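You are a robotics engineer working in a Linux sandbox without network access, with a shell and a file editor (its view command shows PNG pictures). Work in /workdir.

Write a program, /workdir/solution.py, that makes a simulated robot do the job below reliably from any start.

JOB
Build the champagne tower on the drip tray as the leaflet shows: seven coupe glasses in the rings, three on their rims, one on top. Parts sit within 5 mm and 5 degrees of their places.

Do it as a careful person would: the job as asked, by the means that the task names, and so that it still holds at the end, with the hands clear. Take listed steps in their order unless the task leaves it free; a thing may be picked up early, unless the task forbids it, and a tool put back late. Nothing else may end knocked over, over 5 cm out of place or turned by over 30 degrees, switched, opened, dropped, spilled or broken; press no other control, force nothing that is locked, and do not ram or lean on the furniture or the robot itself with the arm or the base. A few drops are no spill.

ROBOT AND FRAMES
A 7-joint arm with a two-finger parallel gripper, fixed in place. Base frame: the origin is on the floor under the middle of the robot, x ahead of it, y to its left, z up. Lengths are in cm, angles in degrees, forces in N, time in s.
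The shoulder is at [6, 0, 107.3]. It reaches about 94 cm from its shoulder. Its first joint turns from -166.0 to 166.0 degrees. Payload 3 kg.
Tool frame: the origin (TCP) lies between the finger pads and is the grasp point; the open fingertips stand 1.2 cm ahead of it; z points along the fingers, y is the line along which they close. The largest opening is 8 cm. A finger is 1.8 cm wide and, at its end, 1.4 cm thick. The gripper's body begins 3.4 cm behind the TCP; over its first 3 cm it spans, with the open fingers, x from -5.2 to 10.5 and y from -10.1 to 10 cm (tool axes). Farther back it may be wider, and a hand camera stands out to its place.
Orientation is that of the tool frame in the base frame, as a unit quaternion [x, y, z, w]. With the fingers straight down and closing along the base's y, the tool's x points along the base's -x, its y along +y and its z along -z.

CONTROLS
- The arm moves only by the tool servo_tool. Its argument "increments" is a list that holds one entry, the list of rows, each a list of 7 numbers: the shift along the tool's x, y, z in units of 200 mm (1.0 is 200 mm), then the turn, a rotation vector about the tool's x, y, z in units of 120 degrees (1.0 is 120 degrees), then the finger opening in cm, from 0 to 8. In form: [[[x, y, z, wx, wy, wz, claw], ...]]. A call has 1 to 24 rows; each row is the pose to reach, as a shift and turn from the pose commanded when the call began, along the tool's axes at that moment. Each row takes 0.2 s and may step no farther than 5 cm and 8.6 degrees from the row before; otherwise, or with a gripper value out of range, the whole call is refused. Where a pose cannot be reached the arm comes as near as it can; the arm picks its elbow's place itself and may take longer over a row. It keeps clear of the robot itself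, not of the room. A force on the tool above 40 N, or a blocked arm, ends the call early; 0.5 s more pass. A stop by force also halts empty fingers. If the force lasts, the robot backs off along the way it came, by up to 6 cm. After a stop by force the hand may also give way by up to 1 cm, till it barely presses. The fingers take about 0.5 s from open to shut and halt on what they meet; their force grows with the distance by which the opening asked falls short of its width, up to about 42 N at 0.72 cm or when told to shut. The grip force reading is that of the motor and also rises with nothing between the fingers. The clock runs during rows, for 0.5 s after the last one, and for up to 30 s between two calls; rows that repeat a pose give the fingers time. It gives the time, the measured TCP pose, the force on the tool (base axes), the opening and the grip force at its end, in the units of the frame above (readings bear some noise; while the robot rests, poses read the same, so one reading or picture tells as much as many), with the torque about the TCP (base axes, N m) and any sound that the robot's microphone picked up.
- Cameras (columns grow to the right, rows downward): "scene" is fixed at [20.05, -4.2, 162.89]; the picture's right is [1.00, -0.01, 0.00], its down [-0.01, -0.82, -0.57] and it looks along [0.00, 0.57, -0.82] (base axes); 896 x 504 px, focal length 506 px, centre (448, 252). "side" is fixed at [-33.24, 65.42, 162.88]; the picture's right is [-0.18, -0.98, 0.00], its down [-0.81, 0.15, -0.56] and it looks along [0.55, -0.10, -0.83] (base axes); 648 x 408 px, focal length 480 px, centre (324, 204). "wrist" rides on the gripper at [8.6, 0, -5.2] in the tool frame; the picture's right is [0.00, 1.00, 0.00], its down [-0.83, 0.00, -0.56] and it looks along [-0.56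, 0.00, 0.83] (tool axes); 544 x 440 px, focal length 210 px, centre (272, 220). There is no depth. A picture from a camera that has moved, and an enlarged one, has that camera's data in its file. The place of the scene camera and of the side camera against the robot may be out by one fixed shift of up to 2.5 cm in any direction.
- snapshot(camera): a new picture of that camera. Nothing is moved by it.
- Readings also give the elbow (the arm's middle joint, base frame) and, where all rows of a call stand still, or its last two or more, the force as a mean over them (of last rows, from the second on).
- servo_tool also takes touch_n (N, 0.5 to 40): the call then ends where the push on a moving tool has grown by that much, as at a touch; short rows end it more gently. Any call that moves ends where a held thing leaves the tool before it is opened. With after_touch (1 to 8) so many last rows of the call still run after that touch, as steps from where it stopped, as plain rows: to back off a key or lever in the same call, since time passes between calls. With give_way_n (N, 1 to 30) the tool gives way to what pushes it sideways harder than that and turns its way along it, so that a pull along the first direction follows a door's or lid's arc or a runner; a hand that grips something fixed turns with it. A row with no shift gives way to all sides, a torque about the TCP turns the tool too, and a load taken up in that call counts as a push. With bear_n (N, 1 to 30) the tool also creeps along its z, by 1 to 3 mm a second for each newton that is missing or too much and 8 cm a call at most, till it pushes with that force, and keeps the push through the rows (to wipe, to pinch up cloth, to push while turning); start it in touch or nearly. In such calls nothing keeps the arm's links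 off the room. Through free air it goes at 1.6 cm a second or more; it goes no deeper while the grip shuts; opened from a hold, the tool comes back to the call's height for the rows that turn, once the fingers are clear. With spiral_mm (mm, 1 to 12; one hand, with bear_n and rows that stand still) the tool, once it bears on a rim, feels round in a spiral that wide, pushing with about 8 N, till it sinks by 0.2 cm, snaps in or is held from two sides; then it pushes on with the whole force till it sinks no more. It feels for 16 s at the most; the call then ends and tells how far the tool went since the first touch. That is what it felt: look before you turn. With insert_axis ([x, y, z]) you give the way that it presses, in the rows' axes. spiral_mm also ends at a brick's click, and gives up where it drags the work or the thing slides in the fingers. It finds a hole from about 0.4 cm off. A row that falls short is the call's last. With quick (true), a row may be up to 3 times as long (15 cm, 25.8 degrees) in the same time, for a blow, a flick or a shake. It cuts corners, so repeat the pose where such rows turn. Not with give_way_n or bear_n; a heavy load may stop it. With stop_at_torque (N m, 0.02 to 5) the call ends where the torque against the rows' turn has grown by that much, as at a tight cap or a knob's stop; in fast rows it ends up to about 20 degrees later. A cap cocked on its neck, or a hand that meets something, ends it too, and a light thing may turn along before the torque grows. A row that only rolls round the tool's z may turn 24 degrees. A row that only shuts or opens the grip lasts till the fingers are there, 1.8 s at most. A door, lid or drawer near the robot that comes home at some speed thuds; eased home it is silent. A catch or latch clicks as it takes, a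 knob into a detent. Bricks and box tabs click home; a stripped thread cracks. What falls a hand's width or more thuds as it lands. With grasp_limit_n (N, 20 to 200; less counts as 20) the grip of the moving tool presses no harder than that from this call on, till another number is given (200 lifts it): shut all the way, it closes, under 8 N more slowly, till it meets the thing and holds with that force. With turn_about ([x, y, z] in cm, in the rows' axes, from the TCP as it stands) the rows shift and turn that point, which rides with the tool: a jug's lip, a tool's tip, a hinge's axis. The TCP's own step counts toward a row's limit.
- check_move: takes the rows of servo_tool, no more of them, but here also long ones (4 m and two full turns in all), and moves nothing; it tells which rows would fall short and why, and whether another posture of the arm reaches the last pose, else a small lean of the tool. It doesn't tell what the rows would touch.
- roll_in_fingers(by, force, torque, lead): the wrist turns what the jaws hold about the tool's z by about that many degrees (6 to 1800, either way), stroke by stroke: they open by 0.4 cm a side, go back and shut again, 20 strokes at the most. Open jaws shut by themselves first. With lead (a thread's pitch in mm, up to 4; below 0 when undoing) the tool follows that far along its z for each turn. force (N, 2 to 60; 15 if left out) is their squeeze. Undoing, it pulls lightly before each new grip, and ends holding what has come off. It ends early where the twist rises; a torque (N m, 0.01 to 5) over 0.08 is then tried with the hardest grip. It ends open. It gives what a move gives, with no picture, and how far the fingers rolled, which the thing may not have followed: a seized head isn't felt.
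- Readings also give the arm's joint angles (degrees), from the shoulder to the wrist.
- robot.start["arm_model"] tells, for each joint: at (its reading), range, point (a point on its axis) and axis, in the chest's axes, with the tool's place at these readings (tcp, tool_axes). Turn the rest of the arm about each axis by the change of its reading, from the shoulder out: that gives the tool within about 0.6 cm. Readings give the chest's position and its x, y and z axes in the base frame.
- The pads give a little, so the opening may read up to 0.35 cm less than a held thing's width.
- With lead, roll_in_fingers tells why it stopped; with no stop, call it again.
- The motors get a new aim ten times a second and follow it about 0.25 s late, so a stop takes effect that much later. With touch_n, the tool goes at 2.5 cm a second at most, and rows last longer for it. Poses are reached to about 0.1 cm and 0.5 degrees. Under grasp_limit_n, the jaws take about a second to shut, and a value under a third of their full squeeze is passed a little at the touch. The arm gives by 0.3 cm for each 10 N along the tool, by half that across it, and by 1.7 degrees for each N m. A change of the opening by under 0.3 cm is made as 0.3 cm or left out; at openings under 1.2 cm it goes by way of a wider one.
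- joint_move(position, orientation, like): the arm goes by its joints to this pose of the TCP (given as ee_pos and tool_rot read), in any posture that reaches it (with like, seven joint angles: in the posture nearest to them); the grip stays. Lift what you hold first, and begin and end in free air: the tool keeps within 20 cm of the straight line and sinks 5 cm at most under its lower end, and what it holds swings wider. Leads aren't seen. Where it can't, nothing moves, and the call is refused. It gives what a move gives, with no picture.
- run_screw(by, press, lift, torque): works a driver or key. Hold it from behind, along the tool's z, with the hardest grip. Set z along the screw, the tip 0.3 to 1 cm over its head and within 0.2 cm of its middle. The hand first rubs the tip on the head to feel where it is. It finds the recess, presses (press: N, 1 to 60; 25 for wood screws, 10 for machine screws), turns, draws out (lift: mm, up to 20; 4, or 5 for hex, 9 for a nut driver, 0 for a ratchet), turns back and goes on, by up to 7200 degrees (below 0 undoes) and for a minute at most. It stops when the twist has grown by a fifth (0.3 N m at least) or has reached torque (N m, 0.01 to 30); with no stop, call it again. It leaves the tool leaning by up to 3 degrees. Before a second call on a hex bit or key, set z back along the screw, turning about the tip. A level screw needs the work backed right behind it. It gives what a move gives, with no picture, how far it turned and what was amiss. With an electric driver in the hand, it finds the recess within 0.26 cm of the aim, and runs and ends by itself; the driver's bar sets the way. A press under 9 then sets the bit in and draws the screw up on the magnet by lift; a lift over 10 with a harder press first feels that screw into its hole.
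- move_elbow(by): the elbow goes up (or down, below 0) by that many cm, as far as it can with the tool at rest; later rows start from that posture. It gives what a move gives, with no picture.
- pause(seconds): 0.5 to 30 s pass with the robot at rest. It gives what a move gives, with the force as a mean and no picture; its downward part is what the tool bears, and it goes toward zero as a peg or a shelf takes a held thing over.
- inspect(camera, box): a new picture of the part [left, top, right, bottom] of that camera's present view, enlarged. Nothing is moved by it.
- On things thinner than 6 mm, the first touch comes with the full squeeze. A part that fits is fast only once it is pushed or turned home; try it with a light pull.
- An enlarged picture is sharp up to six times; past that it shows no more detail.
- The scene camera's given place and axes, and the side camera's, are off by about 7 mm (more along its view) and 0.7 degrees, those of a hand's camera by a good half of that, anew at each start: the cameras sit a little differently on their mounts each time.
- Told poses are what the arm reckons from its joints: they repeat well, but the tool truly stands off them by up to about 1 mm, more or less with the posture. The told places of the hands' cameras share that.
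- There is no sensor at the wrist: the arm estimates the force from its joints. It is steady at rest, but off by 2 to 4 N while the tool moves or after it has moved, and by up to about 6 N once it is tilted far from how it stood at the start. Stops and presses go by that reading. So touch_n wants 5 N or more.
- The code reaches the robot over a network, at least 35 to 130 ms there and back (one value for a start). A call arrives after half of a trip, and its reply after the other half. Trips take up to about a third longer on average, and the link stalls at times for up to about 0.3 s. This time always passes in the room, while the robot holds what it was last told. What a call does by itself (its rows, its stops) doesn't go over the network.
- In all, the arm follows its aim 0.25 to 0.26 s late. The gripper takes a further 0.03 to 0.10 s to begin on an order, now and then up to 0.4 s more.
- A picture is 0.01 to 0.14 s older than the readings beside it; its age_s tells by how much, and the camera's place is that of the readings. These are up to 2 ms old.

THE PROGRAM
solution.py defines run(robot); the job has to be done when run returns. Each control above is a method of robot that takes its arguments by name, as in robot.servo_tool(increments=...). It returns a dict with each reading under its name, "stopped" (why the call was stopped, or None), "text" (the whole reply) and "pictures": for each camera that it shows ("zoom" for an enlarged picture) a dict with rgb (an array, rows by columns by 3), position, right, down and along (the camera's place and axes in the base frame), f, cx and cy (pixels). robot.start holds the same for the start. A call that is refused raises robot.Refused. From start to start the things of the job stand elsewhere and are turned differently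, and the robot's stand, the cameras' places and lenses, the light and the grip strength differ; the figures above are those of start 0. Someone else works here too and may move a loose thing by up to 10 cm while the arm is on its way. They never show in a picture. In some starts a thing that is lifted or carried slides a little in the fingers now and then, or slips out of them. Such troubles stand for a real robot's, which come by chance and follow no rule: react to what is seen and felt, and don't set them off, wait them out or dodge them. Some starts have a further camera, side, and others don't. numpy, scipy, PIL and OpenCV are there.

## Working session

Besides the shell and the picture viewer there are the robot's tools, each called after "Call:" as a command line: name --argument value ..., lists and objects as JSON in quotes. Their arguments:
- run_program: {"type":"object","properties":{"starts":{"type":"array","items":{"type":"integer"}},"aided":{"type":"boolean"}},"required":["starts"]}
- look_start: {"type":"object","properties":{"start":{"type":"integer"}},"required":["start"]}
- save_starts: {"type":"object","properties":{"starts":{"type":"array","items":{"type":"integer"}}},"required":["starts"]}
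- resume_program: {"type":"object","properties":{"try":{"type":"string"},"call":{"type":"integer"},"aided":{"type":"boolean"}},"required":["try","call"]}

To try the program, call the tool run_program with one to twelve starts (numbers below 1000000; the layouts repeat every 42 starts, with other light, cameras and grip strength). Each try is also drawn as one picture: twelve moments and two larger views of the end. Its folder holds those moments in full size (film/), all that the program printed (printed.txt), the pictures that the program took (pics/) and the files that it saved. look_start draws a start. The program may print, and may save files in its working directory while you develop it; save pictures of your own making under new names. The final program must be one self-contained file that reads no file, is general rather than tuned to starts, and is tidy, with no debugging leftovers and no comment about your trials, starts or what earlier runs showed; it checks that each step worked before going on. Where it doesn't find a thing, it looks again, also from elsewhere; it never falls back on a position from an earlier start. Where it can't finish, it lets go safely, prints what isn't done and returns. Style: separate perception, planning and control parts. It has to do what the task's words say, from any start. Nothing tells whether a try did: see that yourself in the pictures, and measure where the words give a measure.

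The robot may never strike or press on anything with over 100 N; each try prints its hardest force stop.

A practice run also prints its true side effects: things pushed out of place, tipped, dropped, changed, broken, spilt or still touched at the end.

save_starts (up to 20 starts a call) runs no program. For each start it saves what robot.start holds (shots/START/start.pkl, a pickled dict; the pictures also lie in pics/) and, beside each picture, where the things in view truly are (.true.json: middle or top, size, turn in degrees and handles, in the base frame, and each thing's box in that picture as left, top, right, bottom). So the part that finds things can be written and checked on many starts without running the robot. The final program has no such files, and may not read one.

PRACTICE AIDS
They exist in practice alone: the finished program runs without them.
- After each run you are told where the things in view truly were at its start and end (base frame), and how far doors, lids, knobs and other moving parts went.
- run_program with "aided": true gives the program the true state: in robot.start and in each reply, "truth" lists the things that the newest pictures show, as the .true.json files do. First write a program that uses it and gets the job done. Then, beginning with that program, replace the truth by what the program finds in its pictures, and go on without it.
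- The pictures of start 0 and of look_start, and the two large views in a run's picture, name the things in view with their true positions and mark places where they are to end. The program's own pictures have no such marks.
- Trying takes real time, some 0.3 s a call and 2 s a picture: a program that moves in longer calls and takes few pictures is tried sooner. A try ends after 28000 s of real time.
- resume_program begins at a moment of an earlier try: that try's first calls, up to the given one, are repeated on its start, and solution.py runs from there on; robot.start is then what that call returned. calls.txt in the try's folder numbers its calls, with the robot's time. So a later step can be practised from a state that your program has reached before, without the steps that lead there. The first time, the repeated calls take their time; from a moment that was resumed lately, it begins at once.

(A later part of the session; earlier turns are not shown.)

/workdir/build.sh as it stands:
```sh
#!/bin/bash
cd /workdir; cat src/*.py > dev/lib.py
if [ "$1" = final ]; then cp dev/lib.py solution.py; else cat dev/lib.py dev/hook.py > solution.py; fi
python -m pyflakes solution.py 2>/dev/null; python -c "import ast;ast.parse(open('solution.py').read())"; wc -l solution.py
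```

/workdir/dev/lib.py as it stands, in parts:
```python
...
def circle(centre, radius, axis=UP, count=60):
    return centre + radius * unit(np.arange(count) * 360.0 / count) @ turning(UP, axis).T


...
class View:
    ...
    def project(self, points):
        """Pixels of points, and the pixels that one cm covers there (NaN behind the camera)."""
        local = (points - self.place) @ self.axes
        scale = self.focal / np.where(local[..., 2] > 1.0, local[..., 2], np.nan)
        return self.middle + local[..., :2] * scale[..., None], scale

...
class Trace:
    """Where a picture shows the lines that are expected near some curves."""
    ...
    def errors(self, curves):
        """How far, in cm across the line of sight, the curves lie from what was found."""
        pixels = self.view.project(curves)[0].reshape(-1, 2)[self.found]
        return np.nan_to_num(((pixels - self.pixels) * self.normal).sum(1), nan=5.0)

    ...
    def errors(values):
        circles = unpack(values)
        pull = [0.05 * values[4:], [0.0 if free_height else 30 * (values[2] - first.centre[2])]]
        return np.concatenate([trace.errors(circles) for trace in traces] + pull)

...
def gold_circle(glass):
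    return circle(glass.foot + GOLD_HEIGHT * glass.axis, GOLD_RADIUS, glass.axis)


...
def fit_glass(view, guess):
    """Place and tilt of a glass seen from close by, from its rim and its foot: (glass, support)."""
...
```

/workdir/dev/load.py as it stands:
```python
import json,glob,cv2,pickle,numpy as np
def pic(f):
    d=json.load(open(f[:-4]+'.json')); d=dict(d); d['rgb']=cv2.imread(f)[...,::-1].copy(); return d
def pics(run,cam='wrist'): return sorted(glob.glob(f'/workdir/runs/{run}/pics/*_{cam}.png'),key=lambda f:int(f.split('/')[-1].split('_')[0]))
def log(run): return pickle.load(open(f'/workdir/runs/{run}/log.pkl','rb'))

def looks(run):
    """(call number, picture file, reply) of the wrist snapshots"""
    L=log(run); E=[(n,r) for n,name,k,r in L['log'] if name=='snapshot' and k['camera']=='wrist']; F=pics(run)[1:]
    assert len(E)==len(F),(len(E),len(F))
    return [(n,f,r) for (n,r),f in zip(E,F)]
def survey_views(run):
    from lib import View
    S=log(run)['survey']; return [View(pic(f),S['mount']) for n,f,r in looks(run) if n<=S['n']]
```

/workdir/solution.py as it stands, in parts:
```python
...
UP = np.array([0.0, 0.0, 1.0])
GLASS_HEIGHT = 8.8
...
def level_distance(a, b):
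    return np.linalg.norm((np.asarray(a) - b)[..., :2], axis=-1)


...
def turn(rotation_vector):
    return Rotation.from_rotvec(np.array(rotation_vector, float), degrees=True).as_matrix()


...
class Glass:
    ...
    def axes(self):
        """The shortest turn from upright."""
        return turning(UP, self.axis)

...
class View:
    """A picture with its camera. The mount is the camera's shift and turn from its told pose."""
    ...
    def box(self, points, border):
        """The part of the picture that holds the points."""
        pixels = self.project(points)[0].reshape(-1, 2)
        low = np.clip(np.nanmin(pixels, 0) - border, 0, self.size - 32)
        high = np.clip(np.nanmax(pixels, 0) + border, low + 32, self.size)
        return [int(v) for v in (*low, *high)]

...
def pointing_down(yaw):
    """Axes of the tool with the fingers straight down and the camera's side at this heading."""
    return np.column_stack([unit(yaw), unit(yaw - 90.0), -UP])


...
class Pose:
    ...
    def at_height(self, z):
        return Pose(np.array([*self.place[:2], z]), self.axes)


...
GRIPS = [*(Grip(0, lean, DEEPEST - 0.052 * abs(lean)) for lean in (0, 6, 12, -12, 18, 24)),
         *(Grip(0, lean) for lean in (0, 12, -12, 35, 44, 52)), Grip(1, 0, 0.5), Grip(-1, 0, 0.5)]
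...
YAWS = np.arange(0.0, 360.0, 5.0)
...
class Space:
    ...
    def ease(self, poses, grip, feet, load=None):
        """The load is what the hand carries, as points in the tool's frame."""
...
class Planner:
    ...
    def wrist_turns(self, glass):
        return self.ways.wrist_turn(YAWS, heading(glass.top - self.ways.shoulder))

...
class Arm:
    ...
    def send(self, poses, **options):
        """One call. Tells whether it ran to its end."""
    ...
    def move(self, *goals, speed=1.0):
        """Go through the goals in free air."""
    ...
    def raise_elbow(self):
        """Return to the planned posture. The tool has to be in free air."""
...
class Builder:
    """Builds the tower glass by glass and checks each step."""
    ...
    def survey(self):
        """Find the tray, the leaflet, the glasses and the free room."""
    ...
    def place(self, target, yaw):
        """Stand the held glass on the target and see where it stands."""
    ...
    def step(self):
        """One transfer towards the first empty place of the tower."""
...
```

Call:
run_program --starts '[62,80]' --aided true

```text
start 62: the program ran to its end; ended at 1074 s after 763 calls; force stops 0; side effects: none; picture: runs/030_start62/film.png
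truly, at the start (base frame, cm): drip tray middle [57.5, 16.5, 74.9], turned -90.0 degrees; coupe glass middle [57.6, 36.6, 78.4], turned -94.0 degrees; coupe glass middle [58.2, -3.4, 78.4], turned -90.0 degrees; coupe glass middle [38.0, 41.9, 78.4], turned -133.0 degrees; coupe glass middle [37.0, 6.0, 78.4], turned -130.0 degrees; coupe glass middle [67.0, 33.9, 78.4], turned -90.0 degrees; coupe glass middle [67.3, -4.2, 78.4], turned -93.0 degrees; coupe glass middle [48.6, 44.4, 78.4], turned -94.0 degrees; coupe glass middle [43.7, -11.0, 78.4], turned -31.0 degrees; coupe glass middle [76.7, 39.2, 78.4], turned -88.0 degrees; coupe glass middle [67.5, -15.0, 78.4], turned 80.0 degrees; coupe glass middle [38.2, 22.8, 78.4], turned 164.0 degrees; round balloon middle [55.0, -20.9, 85.2], turned -88.0 degrees; heart balloon middle [45.0, -31.4, 84.5], turned -102.0 degrees; star balloon middle [67.2, -27.0, 88.6], turned -95.0 degrees; tower leaflet middle [85.1, 5.3, 87.3], turned -89.0 degrees
truly, at the end (base frame, cm): drip tray middle [57.5, 16.5, 74.9], turned -90.0 degrees; coupe glass middle [50.8, 20.3, 78.9], turned -119.0 degrees; coupe glass middle [64.0, 20.2, 78.9], turned -65.0 degrees; coupe glass middle [52.9, 16.5, 87.7], turned -157.0 degrees; coupe glass middle [50.9, 12.7, 78.9], turned -168.0 degrees; coupe glass middle [59.7, 12.6, 87.7], turned -105.0 degrees; coupe glass middle [64.0, 12.6, 78.9], turned -79.0 degrees; coupe glass middle [59.6, 20.2, 87.7], turned -104.0 degrees; coupe glass middle [57.5, 8.8, 78.9], turned 9.0 degrees; coupe glass middle [57.5, 16.4, 78.9], turned -103.0 degrees; coupe glass middle [63.7, -23.5, 77.2], turned -39.0 degrees; coupe glass middle [57.5, 24.0, 78.9], turned 154.0 degrees; star balloon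 middle [67.2, -27.0, 88.6], turned -95.0 degrees; round balloon middle [55.0, -20.9, 85.2], turned -88.0 degrees; heart balloon middle [45.0, -31.4, 84.5], turned -102.0 degrees; stand hub middle [43.0, -42.5, 76.9], turned -80.0 degrees
truly, parts that move: pink favor box inner wall turns from 90 (shut) to 0 (open) degrees: -0 at the start, -0 to -0 on the way, -0 at the end; pink favor box right front ear turns from 90 (shut) to 0 (open) degrees: -0 at the start, -0 to -0 on the way, -0 at the end; pink favor box wall top turns from 90 (shut) to 0 (open) degrees: -0 at the start, -0 to -0 on the way, -0 at the end; pink favor box front wall turns from 90 (shut) to 0 (open) degrees: -0 at the start, -0 to -0 on the way, -0 at the end; pink favor box left front ear turns from 90 (shut) to 0 (open) degrees: -0 at the start, -0 to -0 on the way, -0 at the end
Looking round again: the glass has slipped out of the fingers.
Looking round again: no glass can be brought to the next place.
Looking round again: no glass can be brought to the next place.
Looking round again: no glass can be brought to the next place.
Looking round again: no glass can be brought to the next place.
Looking round again: no glass can be brought to the next place.
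Not done: no glass can be brought to the next place; 10 of 11 glasses stand in the tower.

start 80: the program ran to its end; ended at 548 s after 321 calls; force stops 0; side effects: none; picture: runs/030_start80/film.png
truly, at the start (base frame, cm): drip tray middle [62.5, 16.5, 74.9], turned -90.0 degrees; coupe glass middle [43.9, 47.1, 78.4], turned 170.0 degrees; coupe glass middle [61.5, -5.5, 78.4], turned -95.0 degrees; coupe glass middle [43.8, 8.9, 78.4], turned 85.0 degrees; coupe glass middle [50.0, -1.0, 78.4], turned -88.0 degrees; coupe glass middle [70.8, 35.5, 78.4], turned -100.0 degrees; coupe glass middle [72.1, -1.6, 78.4], turned -83.0 degrees; coupe glass middle [54.4, 36.3, 78.4], turned 61.0 degrees; coupe glass middle [51.5, -15.8, 78.4], turned -85.0 degrees; coupe glass middle [78.4, 48.8, 78.4], turned 24.0 degrees; coupe glass middle [72.3, -12.9, 78.4], turned -101.0 degrees; coupe glass middle [43.2, 30.0, 78.4], turned 9.0 degrees; truffle pack middle [58.0, 53.0, 74.9], turned -4.0 degrees
truly, at the end (base frame, cm): drip tray middle [62.5, 16.5, 74.9], turned -90.0 degrees; coupe glass middle [55.8, 20.4, 78.9], turned 141.0 degrees; coupe glass middle [55.9, 12.8, 78.9], turned -73.0 degrees; coupe glass middle [64.7, 12.6, 87.7], turned 84.0 degrees; coupe glass middle [64.6, 20.2, 87.7], turned -68.0 degrees; coupe glass middle [58.1, 16.5, 87.7], turned -109.0 degrees; coupe glass middle [62.6, 16.5, 96.5], turned -68.0 degrees; coupe glass middle [62.5, 24.1, 78.9], turned 46.0 degrees; coupe glass middle [62.5, 16.5, 78.9], turned -50.0 degrees; coupe glass middle [69.0, 12.7, 78.9], turned 168.0 degrees; coupe glass middle [62.5, 8.9, 78.9], turned -13.0 degrees; coupe glass middle [69.1, 20.3, 78.9], turned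 -11.0 degrees; tower leaflet middle [90.2, 15.3, 87.3], turned -91.0 degrees
truly, parts that move: pink favor box inner wall turns from 90 (shut) to 0 (open) degrees: -0 at the start, -0 to -0 on the way, -0 at the end; pink favor box right front ear turns from 90 (shut) to 0 (open) degrees: -0 at the start, -0 to -0 on the way, -0 at the end; pink favor box wall top turns from 90 (shut) to 0 (open) degrees: -0 at the start, -0 to -0 on the way, -0 at the end; pink favor box front wall turns from 90 (shut) to 0 (open) degrees: -0 at the start, -0 to -0 on the way, -0 at the end; pink favor box left front ear turns from 90 (shut) to 0 (open) degrees: -0 at the start, -0 to -0 on the way, -0 at the end
The tower stands.
```

```bash
cd /workdir; cut -c1-210 runs/030_start62/dev.txt | head -70; python dev/slips.py 030
```

```text
[20] joint_move [40.3, 24.7, -1.6, 89.5, -10.1, 31.9, -162.3]
[48] joint_move [6.0, -49.8, -1.5, 136.8, -10.5, 59.3, -163.5]
[58] REFUSED joint_move it found no way there; nothing moved
[59] move_elbow [-11.8, -58.7, -11.4, 139.0, -26.7, 68.3, -149.9]
[63] REFUSED joint_move it found no way there; nothing moved
[64] move_elbow [-8.4, -56.5, -15.0, 167.5, -34.1, 37.4, -145.0]
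[71] tray [57.46 16.44 74.06] 30.0 mount [-0.16  0.09  0.14  0.13 -0.01  0.54] leaflet [75.56  4.75 74.06] 1.0 11 loose 0 built
[71] PLAN 0 slot Grip(side=0, lean=6, depth=2.088, flex=-90.0) [76.59 39.2  74.06] r81 -> [57.46 16.44 74.56] psi [341. 337.] ease [0.83 1.  ]
[76]   see [0.04 0.03 0.  ] tilt 0.0 err [-0.07  0.03  0.06] tilt 0
[79]   grip 6.93 18.9 [24.5, 67.9, 9.4, 51.2, -12.8, 56.0, -155.7]
[81]   held d [ 0.08  0.   -0.03] tilt 0.3 sup 0.82 err [0.03 0.08 0.03] tilt 0 w 6.93
[84]   held d [-0.08 -0.03  0.07] tilt 0.5 sup 0.87 err [-0.02 -0.01  0.1 ] tilt 0 w 6.93
[87]   touch True 0.05 [0.7, 1.4, 1.8]
[90]   placed off [-0.   -0.01  0.  ] 0.0 target err [-0.04  0.04  0.06] tilt 0
[90] PLAN 1 slot Grip(side=0, lean=12, depth=1.7759999999999998, flex=-90.0) [ 67.44 -15.03  74.06] r63 -> [57.46  8.84 74.56] psi [229. 110.] ease [0.12 1.  ]
[95]   see [0.08 0.   0.  ] tilt 0.0 err [ 0.02 -0.03  0.06] tilt 0
[98]   grip 6.87 17.9 [-3.7, 39.6, -9.1, 100.4, -3.8, 48.8, -43.3]
[99] stop: stopped in row 7: the held thing left the tool; the commanded pose is now the measured one [67.51, -15.04, 93.75] [0.2, -0.6, -2.4] 6.0
[99] TROUBLE in place the glass has slipped out of the fingers
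[112] TOWER [0] astray [] tray [np.True_, np.True_, np.True_]
[112]    sup 0:95/98/98 1:0/20/0 2:0/0/22 3:0/0/18 4:18/0/0 5:23/0/0 6:0/25/0 7:0/20/13 8:12/0/13 9:27/32/0 10:0/12/7
[112]    off [0.01]
[145] joint_move [5.9, -49.9, -1.5, 137.0, -10.8, 59.1, -163.0]
[155] REFUSED joint_move it found no way there; nothing moved
[156] move_elbow [-11.2, -58.7, -11.6, 138.9, -27.0, 68.6, -149.6]
[160] REFUSED joint_move it found no way there; nothing moved
[161] move_elbow [-8.3, -56.7, -15.4, 167.6, -34.8, 37.4, -144.6]
[179] FALLEN rough [ 63.06 -23.56  77.76] err [-0.64 -0.06  0.56] tilt 86 -> tilt 85.6 err [ 0.02 -0.07 -0.01] tilt 86 sup 65/100 64/100 65/100 65/100 64/100 66/100 21/100 36/100 54/100 64/100 63/100 64/100
[179] tray [57.46 16.44 74.06] 30.0 mount [-0.16  0.09  0.14  0.13 -0.01  0.54] leaflet [75.06  4.74 74.06] 1.0 9 loose 1 built
[179] PLAN 1 slot Grip(side=0, lean=0, depth=2.4, flex=-90.0) [ 43.65 -11.03  74.06] r39 -> [57.46  8.84 74.56] psi [211. 225.] ease [1.  0.7]
[184]   see [ 0.07 -0.01  0.  ] tilt 0.0 err [ 0.02 -0.04  0.06] tilt 0
[187]   grip 6.72 20.3 [-16.4, 10.8, 0.1, 156.4, 0.5, 12.8, -31.8]
[189]   held d [ 0.06  0.03 -0.12] tilt 0.2 sup 0.78 err [ 0.01  0.04 -0.05] tilt 0 w 6.72
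[192]   held d [-0.03 -0.02  0.01] tilt 0.2 sup 0.70 err [ 0.05 -0.01 -0.04] tilt 0 w 6.72
[195]   touch True -0.08 [-0.8, 0.5, 0.3]
[198]   placed off [ 0.01 -0.03  0.  ] 0.0 target err [-0.04 -0.06  0.06] tilt 0
[198] PLAN 2 slot Grip(side=0, lean=0, depth=2.4, flex=-90.0) [67.22 -4.2  74.06] r61 -> [64.04 12.64 74.56] psi [179. 178.] ease [0.7 0.7]
[203]   see [ 0.02 -0.02  0.  ] tilt 0.0 err [-0.06 -0.02  0.06] tilt 0
[206]   grip 6.96 18.8 [-6.6, 34.4, 2.7, 112.4, -2.4, 33.4, 2.4]
[208]   held d [ 0.09  0.01 -0.1 ] tilt 0.0 sup 0.82 err [ 0.02 -0.04 -0.07] tilt 0 w 6.96
[211]   held d [-0.06  0.02  0.  ] tilt 0.4 sup 0.78 err [ 0.07 -0.06 -0.05] tilt 0 w 6.96
[214]   touch True -0.10 [-0.8, 0.4, 2.3]
[217]   placed off [-0.06 -0.03  0.  ] 0.0 target err [0.04 0.04 0.06] tilt 0
[217] PLAN 3 slot Grip(side=0, lean=0, depth=2.4, flex=-90.0) [58.13 -3.44 74.06] r52 -> [64.04 20.24 74.56] psi [224. 226.] ease [0.95 0.7 ]
[222]   see [ 0.01 -0.05  0.  ] tilt 0.0 err [-0.06 -0.09  0.06] tilt 0
[225]   grip 6.84 17.7 [-5.8, 23.9, 1.8, 132.2, -1.6, 23.9, -42.7]
[227]   held d [ 0.03  0.07 -0.04] tilt 0.4 sup 0.80 err [ 0.05 -0.02  0.02] tilt 0 w 6.84
[230]   held d [0.   0.02 0.03] tilt 0.3 sup 0.77 err [ 0.02  0.   -0.06] tilt 0 w 6.84
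[233]   touch True -0.03 [-1.5, 0.1, 1.5]
[236]   placed off [-0.08 -0.11  0.  ] 0.0 target err [0.04 0.04 0.06] tilt 0
[236] PLAN 4 slot Grip(side=0, lean=0, depth=2.4, flex=-90.0) [38.12 22.74 74.06] r39 -> [57.46 24.04 74.56] psi [265. 265.] ease [1.  0.7]
[241]   see [0.12 0.04 0.  ] tilt 0.0 err [ 0.03 -0.03  0.06] tilt 0
[244]   grip 6.72 20.0 [17.7, 11.4, 14.7, 155.9, -12.5, 13.5, -75.8]
[246]   held d [-0.06  0.04 -0.05] tilt 0.5 sup 0.75 err [0.01 0.01 0.  ] tilt 1 w 6.72
[249]   held d [ 0.01 -0.01  0.03] tilt 0.5 sup 0.77 err [-0.02  0.    0.06] tilt 0 w 6.72
[252]   touch True -0.05 [0.3, 1.0, 1.6]
[255]   placed off [ 0.03 -0.09  0.  ] 0.0 target err [-0.04  0.04  0.06] tilt 0
[255] PLAN 5 slot Grip(side=0, lean=0, depth=2.4, flex=-90.0) [57.51 36.57 74.06] r63 -> [50.88 20.24 74.56] psi [180. 166.] ease [0.7  0.69]
[260]   see [ 0.07 -0.05  0.  ] tilt 0.0 err [-0.03 -0.08  0.06] tilt 0
[263]   grip 6.9 17.6 [23.8, 37.4, 11.9, 107.8, -12.2, 36.1, 8.6]
[265]   held d [ 0.09 -0.   -0.06] tilt 0.5 sup 0.87 err [-0.01 -0.02 -0.  ] tilt 0 w 6.9
[268]   held d [ 0.04 -0.02 -0.07] tilt 0.4 sup 0.80 err [ 0.05 -0.05 -0.04] tilt 0 w 6.9
[271]   touch True -0.13 [0.0, 0.1, 1.9]
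[274]   placed off [-0.09  0.03  0.  ] 0.0 target err [ 0.08 -0.06  0.06] tilt 0
[274] PLAN 6 slot Grip(side=-1, lean=0, depth=0.5, flex=-90.0) [36.8   5.9  74.06] r31 -> [50.88 12.64 74.56] psi [219. 173.] ease [1. 1.]
[279]   see [ 0.14 -0.02  0.  ] tilt 0.0 err [-0.06 -0.12  0.06] tilt 0
[282]   grip 0.42 19.9 [18.4, 1.0, -11.8, 164.1, 16.9, 20.0, -54.4]
[284]   held d [ 0.34 -0.08 -0.1 ] tilt 2.1 sup 0.73 err [ 0.17 -0.01 -0.11] tilt 0 w 0.39
[287]   held d [-0.35  0.01 -0.01] tilt 2.1 sup 0.53 err [-0.01  0.01 -0.11] tilt 2 w 0.39
[290]   touch True -0.13 [-1.0, 1.4, 0.3]
030_start62 99 w 6.9 lean 12 grip [ 67.6 -15.   81.1] moved [-0.  -0.  12.6] dt 2.0 row 7: / 24  -> (array([-3.9, -8.5, -3.9]), 86)
22 lifts 1 slips
```

```bash
cd /workdir; grep "held\|placed\|touch\|grip" runs/030_start80/dev.txt | cut -c1-150
```

```text
[79]   grip 6.92 19.5 [-22.1, 19.7, 2.6, 140.2, -2.3, 20.1, 12.4]
[82]   held d [0.07 0.01 0.02] tilt 0.5 sup 0.45 err [ 0.03  0.04 -0.04] tilt 0 w 6.92
[85]   held d [-0.02 -0.02 -0.03] tilt 0.4 sup 0.55 err [ 0.07  0.01 -0.13] tilt 0 w 6.92
[88]   touch True -0.01 [-0.1, -0.4, 1.2]
[91]   placed off [-0.03 -0.04  0.  ] 0.0 target err [-0.05  0.03 -0.06] tilt 0
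[99]   grip 6.92 19.2 [-15.0, 42.8, 4.5, 96.9, -5.1, 40.5, 27.3]
[102]   held d [ 0.04  0.03 -1.17] tilt 0.2 sup 0.77 err [-0.07  0.06 -0.13] tilt 0 w 7.08
[105]   held d [-0.01 -0.05  0.02] tilt 0.5 sup 0.75 err [-0.02  0.05 -0.08] tilt 0 w 7.08
[108]   touch True -0.04 [0.1, -1.0, 1.8]
[111]   placed off [-0.03  0.02  0.  ] 0.0 target err [-0.04  0.03 -0.06] tilt 0
[120]   grip 7.0 19.3 [32.5, 76.6, 3.3, 40.0, -3.9, 39.4, -180.1]
[125]   held d [-0.11 -0.04  0.08] tilt 0.8 sup 0.78 err [-0.01  0.02  0.04] tilt 1 w 7.0
[128]   held d [-0.02  0.06 -0.03] tilt 0.5 sup 0.77 err [-0.04  0.   -0.01] tilt 1 w 7.0
[131]   touch True 0.06 [-1.1, -1.2, -1.2]
[134]   placed off [0.01 0.   0.  ] 0.0 target err [ 0.04  0.03 -0.06] tilt 0
[142]   grip 6.72 19.0 [68.3, 21.8, -25.4, 140.2, 25.2, 21.8, -64.1]
[144]   held d [-0.02  0.05 -0.03] tilt 0.3 sup 0.63 err [ 0.04  0.03 -0.14] tilt 0 w 6.72
[147]   held d [-0.   -0.02 -0.01] tilt 0.2 sup 0.60 err [-0.05  0.03 -0.1 ] tilt 0 w 6.72
[150]   touch True -0.05 [0.5, -0.1, 1.3]
[153]   placed off [ 0.01 -0.05  0.  ] 0.0 target err [-0.07  0.03 -0.06] tilt 0
[161]   grip 6.92 18.8 [58.0, 35.7, -20.9, 113.7, 21.4, 34.5, -101.8]
[163]   held d [-0.09 -0.05  0.03] tilt 0.3 sup 0.70 err [-0.09  0.06 -0.07] tilt 0 w 6.92
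[166]   held d [0.05 0.02 0.  ] tilt 0.6 sup 0.70 err [-0.1   0.01 -0.08] tilt 0 w 6.92
[169]   touch True -0.00 [0.4, 0.0, 0.5]
[172]   placed off [-0.05 -0.08  0.  ] 0.0 target err [-0.05  0.03 -0.06] tilt 0
[180]   grip 6.72 19.0 [74.1, 36.2, -22.8, 113.6, 24.1, 34.8, 0.5]
[182]   held d [ 0.07  0.05 -0.03] tilt 0.3 sup 0.53 err [ 0.06  0.01 -0.07] tilt 0 w 6.72
[185]   held d [ 0.02 -0.06 -0.06] tilt 0.6 sup 0.53 err [ 0.03  0.02 -0.19] tilt 0 w 6.72
[188]   touch True -0.09 [-0.3, -0.4, 0.0]
[191]   placed off [-0.09  0.03  0.  ] 0.0 target err [ 0.07 -0.08 -0.06] tilt 0
[199]   grip 0.28 19.7 [40.1, 28.9, -38.4, 131.9, 30.8, 23.6, -62.4]
[201]   held d [ 0.03  0.12 -0.02] tilt 0.5 sup 0.53 err [ 0.02 -0.02 -0.13] tilt 0 w 0.28
[204]   held d [-0.03 -0.02 -0.06] tilt 0.2 sup 0.67 err [-0.06 -0.07 -0.18] tilt 0 w 0.28
[207]   touch True -0.07 [0.9, -0.7, -0.9]
[210]   placed off [-0.04  0.05  0.  ] 0.0 target err [-0.03 -0.08 -0.06] tilt 0
[229]   grip 6.72 19.2 [13.6, 10.5, -0.3, 157.3, 0.2, 12.3, -57.2]
[231]   held d [-0.    0.06 -0.02] tilt 0.3 sup 0.67 err [-0.04  0.11 -0.12] tilt 0 w 6.72
[234]   held d [-0.04  0.04 -0.02] tilt 0.2 sup 0.65 err [-0.09  0.06 -0.12] tilt 0 w 6.72
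[237]   touch True -0.08 [1.4, -0.4, 1.2]
[240]   placed off [ 0.03 -0.14  0.  ] 0.0 target err [-0.05  0.13 -0.06] tilt 0
[248]   grip 6.75 19.8 [3.4, 15.6, -3.9, 148.1, 3.5, 16.2, -48.6]
[251]   held d [-0.1   0.06 -0.05] tilt 0.6 sup 0.63 err [-0.02  0.08 -0.09] tilt 0 w 6.75
[254]   held d [-0.    0.02  0.06] tilt 0.6 sup 0.65 err [-0.01  0.09 -0.08] tilt 0 w 6.75
[257]   touch True -0.04 [-0.6, -0.7, -0.7]
[260]   placed off [-0.05 -0.13  0.  ] 0.0 target err [ 0.04  0.13 -0.06] tilt 0
[268]   grip 6.92 18.7 [27.9, 53.6, 1.3, 76.3, -1.3, 50.1, 14.7]
[271]   held d [ 0.08 -0.1  -1.11] tilt 1.0 sup 0.80 err [ 0.11 -0.06 -0.11] tilt 1 w 7.1
[274]   held d [-0.1   0.09  0.05] tilt 0.7 sup 0.67 err [ 0.01  0.03 -0.07] tilt 1 w 7.1
[277]   touch True -0.03 [0.8, -0.9, -0.4]
[280]   placed off [0.03 0.1  0.  ] 0.0 target err [-0.04  0.03 -0.06] tilt 0
[298]   grip 6.95 19.7 [2.3, 40.6, -3.9, 100.9, 3.9, 38.3, -133.5]
[300]   held d [-0.03  0.02 -0.04] tilt 0.7 sup 0.62 err [-0.12  0.05 -0.06] tilt 0 w 6.95
[303]   held d [-0.01  0.03  0.06] tilt 0.7 sup 0.60 err [-0.11  0.04 -0.06] tilt 0 w 6.95
[306]   touch True 0.02 [0.4, -1.7, -0.2]
[309]   placed off [ 0.1  -0.06  0.  ] 0.0 target err [-0.15  0.03 -0.06] tilt 0
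```

View /workdir/runs/030_start62/film.png

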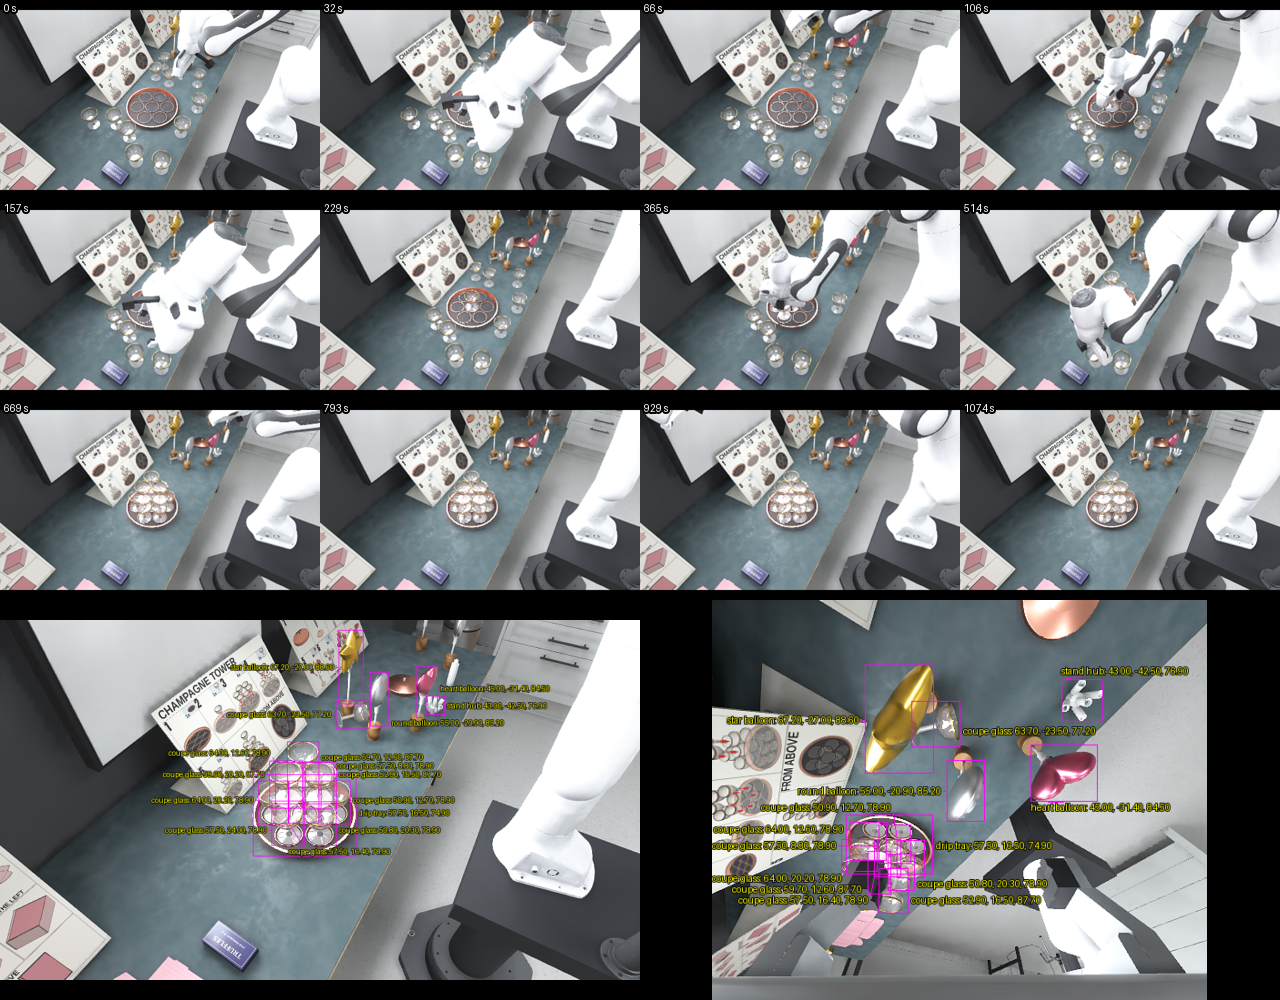

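```bash
cd /workdir; cat > dev/exp_palm.py <<'E'

# ======== experiment: where does the palm meet the rim ========
def run(robot):
    np.set_printoptions(precision=2,suppress=True,linewidth=200)
    b=Builder(robot); b.survey(); arm=b.arm; P=b.planner; out=open('palm.txt','w')
    def near(p): return min([t for t in arm.reading['truth'] if t['name']=='coupe glass'],key=lambda t:np.linalg.norm(np.array(t['centre'])-p))
    def pose(foot,yaw,lean,depth): return Pose(foot+(GLASS_HEIGHT-depth)*UP,pointing_down(yaw)@turn([0,lean,0]))
    b.step(); foot=b.built[0]; b.transfer=None
    for lean in LEANS:
        poses=[pose(foot,y,lean,1.0) for y in YAWS]; e=P.space.ease(poses,GRIPS[0],b.loose)-0.002*np.abs(P.wrist_turns(Glass(foot))-225)
        yaw=YAWS[e.argmax()]
        if e.max()<0.1: print(lean,'no pose',file=out,flush=True); continue
        arm.opening=8.
        arm.move(arm.aim.at_height(foot[2]+30)); arm.move(pose(foot,yaw,lean,-20)); arm.raise_elbow()
        t=near(foot+4.4*UP); foot=np.array([*t['centre'][:2],foot[2]]); t0=t
        d0=(2.7-3.65*np.sin(np.radians(abs(lean))))/np.cos(np.radians(lean))
        arm.move(pose(foot,yaw,lean,-4),pose(foot,yaw,lean,d0),speed=0.4)
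        for d in np.arange(d0,4.2,0.1):
            p=pose(foot,yaw,lean,d); ok=arm.send([p,p]); t=near(foot+4.4*UP); F=arm.reading['wrist_force']
            if t['tilt']>1 or F[2]>5 or not ok or level_distance(t['centre'],t0['centre'])>0.15: break
        print('lean',lean,'touch at %.2f'%(t0['centre'][2]+4.4-arm.pose.place[2]),'tilt',t['tilt'],(np.array(t['centre'])-t0['centre'])@pointing_down(yaw),F,file=out,flush=True)
        arm.move(pose(foot,yaw,lean,d0-0.5),speed=0.1); arm.move(pose(foot,yaw,lean,-5),speed=0.4)
        if near(foot+4.4*UP)['tilt']>5: break
    arm.move(arm.aim.at_height(foot[2]+42))
    v=View(robot.start['pictures']['scene']); place=v.place+45*v.axes[:,2]+12*v.axes[:,0]
    for k,(y,z) in enumerate([(v.axes[:,2],v.axes[:,0]),(-v.axes[:,2],v.axes[:,0]),(v.axes[:,1],v.axes[:,0])]):
        A=np.column_stack([np.cross(y,z),y,z])
        try: r=robot.joint_move(position=place.tolist(),orientation=Rotation.from_matrix(A).as_quat().tolist())
        except robot.Refused as e: print(k,e,file=out); continue
        print(k,r['ee_pos'],r['tool_rot'],file=out)
        robot.inspect(camera='scene',box=v.box(place-6*z+np.array([[a,c,0] for a in(-13,13) for c in(-13,13)])@v.axes.T,0))
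E
./build.sh final && (echo "LEANS=(0,12,-12,24,-24,35,-35,44,18,-18)"; cat dev/exp_palm.py) >> solution.py
```

```text
1709 solution.py
```

Call:
run_program --starts '[47,0]' --aided true

```text
start 47: the program crashed; ended at 86 s after 73 calls; force stops 0; side effects: none; picture: runs/031_start47/film.png
truly, at the start (base frame, cm): drip tray middle [39.6, 41.7, 74.9], turned -45.0 degrees; coupe glass middle [18.9, 50.4, 78.4], turned -46.0 degrees; coupe glass middle [52.6, 28.1, 78.4], turned -46.0 degrees; coupe glass middle [8.1, 46.4, 78.4], turned 70.0 degrees; coupe glass middle [44.5, 22.3, 78.4], turned -46.0 degrees; coupe glass middle [33.6, 61.3, 78.4], turned -51.0 degrees; coupe glass middle [58.8, 36.2, 78.4], turned -45.0 degrees; coupe glass middle [26.7, 26.7, 78.4], turned -145.0 degrees; coupe glass middle [50.2, 10.1, 78.4], turned -70.0 degrees; coupe glass middle [18.0, 73.9, 78.4], turned -12.0 degrees; coupe glass middle [71.3, 43.4, 78.4], turned -100.0 degrees; coupe glass middle [18.2, 35.9, 78.4], turned -45.0 degrees; tower leaflet middle [52.6, 66.9, 87.3], turned -50.0 degrees; truffle pack middle [10.6, 64.3, 74.9], turned 41.0 degrees; round balloon middle [64.2, 13.5, 85.2], turned -43.0 degrees
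truly, at the end (base frame, cm): drip tray middle [39.6, 41.7, 74.9], turned -45.0 degrees; coupe glass middle [18.9, 50.4, 78.4], turned -46.0 degrees; coupe glass middle [52.6, 28.1, 78.4], turned -46.0 degrees; coupe glass middle [8.1, 46.4, 78.4], turned 70.0 degrees; coupe glass middle [44.5, 22.3, 78.4], turned -46.0 degrees; coupe glass middle [33.6, 61.3, 78.4], turned -51.0 degrees; coupe glass middle [58.8, 36.2, 78.4], turned -45.0 degrees; coupe glass middle [26.7, 26.7, 78.4], turned -145.0 degrees; coupe glass middle [50.2, 10.1, 78.4], turned -70.0 degrees; coupe glass middle [18.0, 73.9, 78.4], turned -12.0 degrees; coupe glass middle [70.1, 37.5, 78.4], turned -100.0 degrees; coupe glass middle [18.2, 35.9, 78.4], turned -45.0 degrees; star balloon middle [77.2, 17.8, 88.6], turned -50.0 degrees; tower leaflet middle [52.6, 66.9, 87.3], turned -50.0 degrees; round balloon middle [64.2, 13.5, 85.2], turned -43.0 degrees; heart balloon middle [64.6, -1.0, 84.5], turned -57.0 degrees
truly, parts that move: pink favor box inner wall turns from 90 (shut) to 0 (open) degrees: -0 at the start, -0 to -0 on the way, -0 at the end; pink favor box right front ear turns from 90 (shut) to 0 (open) degrees: -0 at the start, -0 to -0 on the way, -0 at the end; pink favor box front wall turns from 90 (shut) to 0 (open) degrees: -0 at the start, -0 to -0 on the way, -0 at the end; pink favor box wall top turns from 90 (shut) to 0 (open) degrees: -0 at the start, -0 to -0 on the way, -0 at the end; pink favor box left front ear turns from 90 (shut) to 0 (open) degrees: -0 at the start, -0 to -0 on the way, -0 at the end
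Traceback (most recent call last):
  File "solution.py", line 1718, in run
    b.step(); foot=b.built[0]; b.transfer=None
                   ~~~~~~~^^^
KeyError: 0

start 0: the program ran to its end; ended at 407 s after 294 calls; force stops 0; side effects: none; picture: runs/031_start0/film.png
truly, at the start (base frame, cm): drip tray middle [21.9, 52.3, 74.9], turned -45.0 degrees; coupe glass middle [6.0, 68.2, 78.4], turned -36.0 degrees; coupe glass middle [36.2, 38.0, 78.4], turned -45.0 degrees; coupe glass middle [2.1, 56.5, 78.4], turned -45.0 degrees; coupe glass middle [29.5, 17.5, 78.4], turned 14.0 degrees; coupe glass middle [16.4, 71.4, 78.4], turned -45.0 degrees; coupe glass middle [41.0, 45.9, 78.4], turned -42.0 degrees; coupe glass middle [-5.2, 63.4, 78.4], turned -10.0 degrees; coupe glass middle [34.8, 27.6, 78.4], turned -46.0 degrees; coupe glass middle [6.9, 82.4, 78.4], turned 14.0 degrees; coupe glass middle [56.0, 44.3, 78.4], turned -53.0 degrees; coupe glass middle [3.6, 44.5, 78.4], turned 41.0 degrees; truffle pack middle [-7.1, 75.0, 74.9], turned 41.0 degrees
truly, at the end (base frame, cm): drip tray middle [21.9, 52.3, 74.9], turned -45.0 degrees; coupe glass middle [6.0, 68.2, 78.4], turned -36.0 degrees; coupe glass middle [36.2, 38.0, 78.4], turned -45.0 degrees; coupe glass middle [2.1, 56.5, 78.4], turned -45.0 degrees; coupe glass middle [29.5, 17.5, 78.4], turned 14.0 degrees; coupe glass middle [16.4, 71.4, 78.4], turned -45.0 degrees; coupe glass middle [41.0, 45.9, 78.4], turned -42.0 degrees; coupe glass middle [-5.2, 63.4, 78.4], turned -10.0 degrees; coupe glass middle [34.8, 27.6, 78.4], turned -46.0 degrees; coupe glass middle [6.9, 82.4, 78.4], turned 14.0 degrees; coupe glass middle [21.9, 52.4, 78.9],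 turned -24.0 degrees; coupe glass middle [3.6, 44.5, 78.4], turned 41.0 degrees; round balloon middle [46.6, 24.1, 85.2], turned -43.0 degrees; heart balloon middle [46.9, 9.6, 84.5], turned -57.0 degrees; star balloon middle [59.5, 28.4, 88.6], turned -50.0 degrees
truly, parts that move: pink favor box inner wall turns from 90 (shut) to 0 (open) degrees: -0 at the start, -0 to -0 on the way, -0 at the end; pink favor box right front ear turns from 90 (shut) to 0 (open) degrees: -0 at the start, -0 to -0 on the way, -0 at the end; pink favor box wall top turns from 90 (shut) to 0 (open) degrees: -0 at the start, -0 to -0 on the way, -0 at the end; pink favor box front wall turns from 90 (shut) to 0 (open) degrees: -0 at the start, -0 to -0 on the way, -0 at the end; pink favor box left front ear turns from 90 (shut) to 0 (open) degrees: -0 at the start, -0 to -0 on the way, -0 at the end
```

```bash
cd /workdir; cat runs/031_start0/palm.txt; ls runs/031_start0/pics | grep zoom; python - <<'E'
import glob,cv2,numpy as np
F=sorted(glob.glob('/workdir/runs/031_start0/pics/*zoom.png'))
if F: cv2.imwrite('/tmp/hand.png',np.hstack([cv2.resize(cv2.imread(f),(600,600)) for f in F[-3:]]))
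E
```

```text
lean 0 touch at 3.38 tilt 0 [-0.09 -0.05  0.  ] [-2.6, -0.7, 8.6]
lean 12 touch at 3.03 tilt 0 [0. 0. 0.] [-0.4, -1.5, 5.2]
lean -12 touch at 3.05 tilt 0 [ 0.05 -0.09  0.  ] [-0.7, -2.1, 5.1]
lean 24 touch at 2.54 tilt 0 [ 0.05 -0.09  0.  ] [-0.7, -1.0, 6.9]
lean -24 touch at 2.53 tilt 0 [0. 0. 0.] [-0.3, -2.6, 6.4]
lean 35 touch at 1.98 tilt 1 [-0.05  0.09  0.  ] [-0.4, -2.2, 5.9]
lean -35 touch at 1.94 tilt 0 [0. 0. 0.] [-2.7, -1.2, 6.4]
lean 44 touch at 1.40 tilt 1 [-0.05  0.09  0.  ] [-3.0, -1.3, 7.6]
lean 18 touch at 2.79 tilt 0 [0. 0. 0.] [-3.2, 0.1, 7.3]
lean -18 touch at 2.79 tilt 0 [0. 0. 0.] [-0.9, -0.4, 5.2]
0 [32.26, 21.2, 125.82] [-0.325, 0.627, -0.333, 0.625]
1 [32.25, 21.15, 125.79] [0.628, 0.327, 0.623, 0.331]
2 [32.27, 21.15, 125.81] [0.675, -0.211, 0.676, -0.207]
329_zoom.json
329_zoom.png
331_zoom.json
331_zoom.png
333_zoom.json
333_zoom.png
```

View /tmp/hand.png

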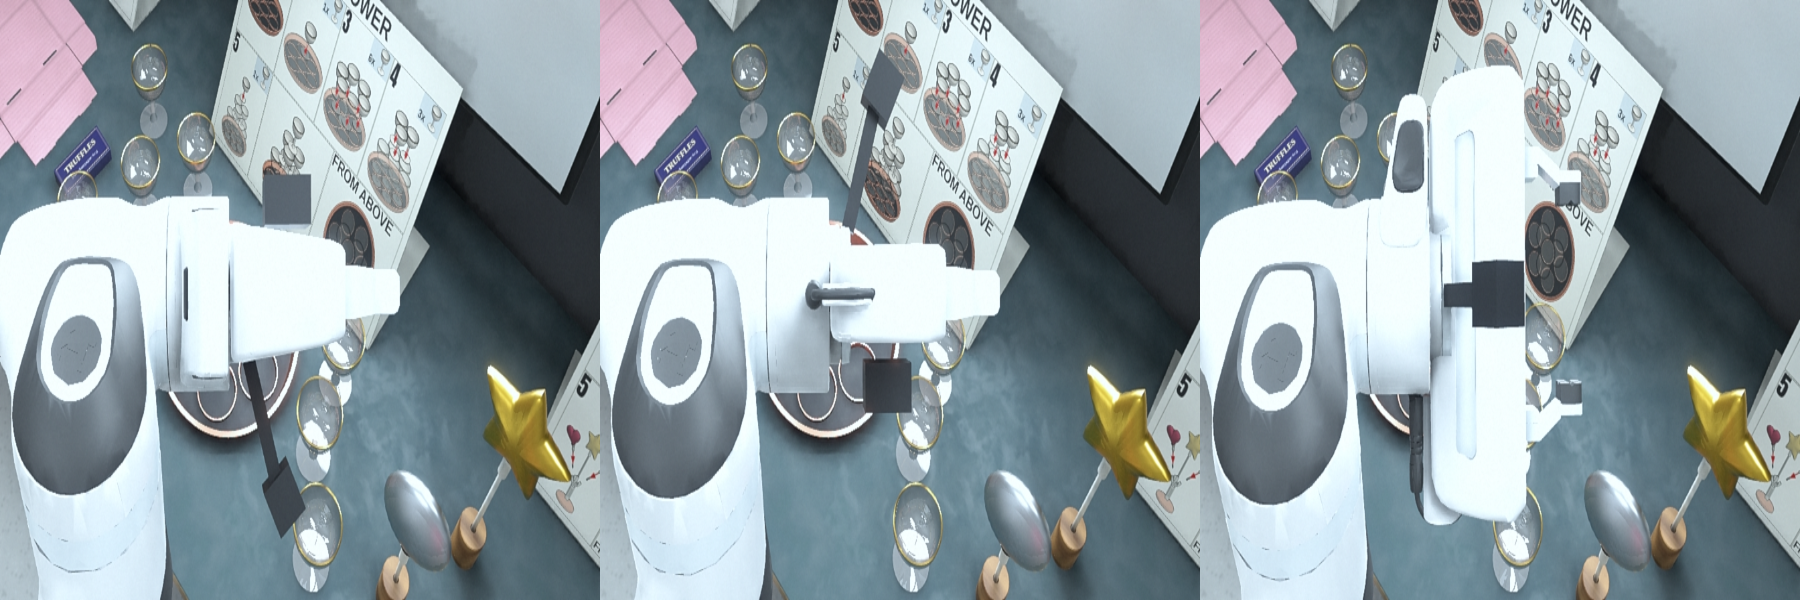

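```bash
cd /workdir; cat dev/t_held2.py | head -40; cat > /tmp/v.py <<'E'
import sys; sys.path.insert(0,'/workdir/dev')
from load import *
from lib import *
run='030_start80'; S=log(run)['survey']; out=[]
for n,f,r in looks(run):
    if n in (82,182,102):
        v=View(pic(f),S['mount']); p=np.array(r['ee_pos']) if 'ee_pos' in r else None
        t=min([t for t in r['truth'] if t['name']=='coupe glass'],key=lambda t:np.linalg.norm(np.array(t['centre'])-v.place))
        g,s=fit_glass(v,Glass(np.array(t['centre'])-4.4*UP)); C=gold_circle(g); tr=Trace(v,v.gold,C,0.5,15); e=np.full(60,np.nan); e[tr.found]=tr.errors(C)
        im=cv2.resize(v.rgb[...,::-1].astype('uint8'),None,fx=2,fy=2,interpolation=cv2.INTER_CUBIC)
        for q,x,iv in zip(v.project(C)[0],e,tr.in_view): cv2.circle(im,tuple((2*q).astype(int)),2,(0,255,0) if abs(x)<.1 else (0,0,255) if iv else (255,0,0),-1)
        print(n,s,np.round(e,2)); out.append(im[380:,220:870])
cv2.imwrite('/tmp/v.png',np.hstack(out))
E
python /tmp/v.py
```

```text
import sys; sys.path.insert(0,'/workdir/dev')
from t_held import *
for run in sys.argv[1:]:
    tray=Tray(*log(run)['survey']['tray'])
    for n,v,pose,t,w in cases(run):
        true=Glass(np.array(t['centre'])-4.4*UP,UP); A=pointing_down(heading(pose.axes[:,0]))
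        t0=time.time(); g,s=follow_held(v,true,pose.axes[:,1]); t0=time.time()-t0
        g2,s2=follow_held(v,Glass(true.top+0.8*UP-8.8*turn(12*pose.axes[:,1])@UP,turn(12*pose.axes[:,1])@UP),pose.axes[:,1])
        tr,_,sup=fit_tray([v],[tray],free_height=False)
        S=lambda T:Trace(v,v.green,ring_circles(T),0.45,18).support(ring_circles(T),0.12)
        print(n,'tilt',t['tilt'],'top',(g.top-true.top)@A,'foot',((g.foot-true.foot)@A)[:2],'%.1f'%g.tilt,'sup %.2f'%s,find_foot(v,g) is not None,'%.1fs'%t0,'| far guess',(g2.foot-g.foot)@A,'| tray',(tr.centre-tray.centre)[:2],'%.2f'%S(tray),'%.2f'%max(S(Tray(tray.centre+d*unit(a),tray.yaw)) for a in(0,90,180,270) for d in(.6,2,5,7.6)))
82 0.48333333333333334 [  nan   nan   nan   nan   nan   nan   nan   nan   nan   nan   nan   nan
 -0.   -0.12 -0.12 -0.12   nan   nan  0.14  0.09  0.06 -0.02 -0.01 -0.
 -0.03 -0.04 -0.01 -0.01  0.01  0.03  0.02  0.02  0.01  0.04 -0.01 -0.05
 -0.05 -0.04 -0.04 -0.06 -0.08 -0.05 -0.01  0.04  0.1    nan   nan   nan
   nan   nan -0.09 -0.04 -0.14   nan   nan   nan   nan   nan   nan   nan]
102 0.7333333333333333 [  nan   nan   nan -0.03 -0.05 -0.02 -0.03 -0.01 -0.    0.02  0.03  0.07
  0.12  0.11   nan   nan -0.04 -0.03 -0.08 -0.02 -0.    0.05 -0.08   nan
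   nan  0.14  0.06  0.04  0.01  0.   -0.01 -0.01  0.    0.03  0.04  0.01
  0.02  0.01  0.03 -0.01 -0.01 -0.03 -0.02 -0.05 -0.01  0.   -0.02 -0.04
 -0.07 -0.13 -0.14 -0.01 -0.06   nan  0.03  0.06   nan   nan -0.05   nan]
182 0.5166666666666667 [  nan   nan   nan   nan   nan   nan   nan   nan   nan -0.16 -0.1  -0.05
 -0.01 -0.11 -0.1  -0.13   nan  0.22  0.14  0.09  0.03  0.01 -0.01 -0.02
 -0.06 -0.05  0.07  0.06 -0.   -0.    0.01 -0.01 -0.01  0.01  0.   -0.03
 -0.03 -0.05 -0.02 -0.04 -0.05 -0.02  0.03  0.1    nan   nan   nan   nan
 -0.11 -0.11  0.    0.06 -0.12   nan   nan   nan   nan   nan   nan   nan]
```

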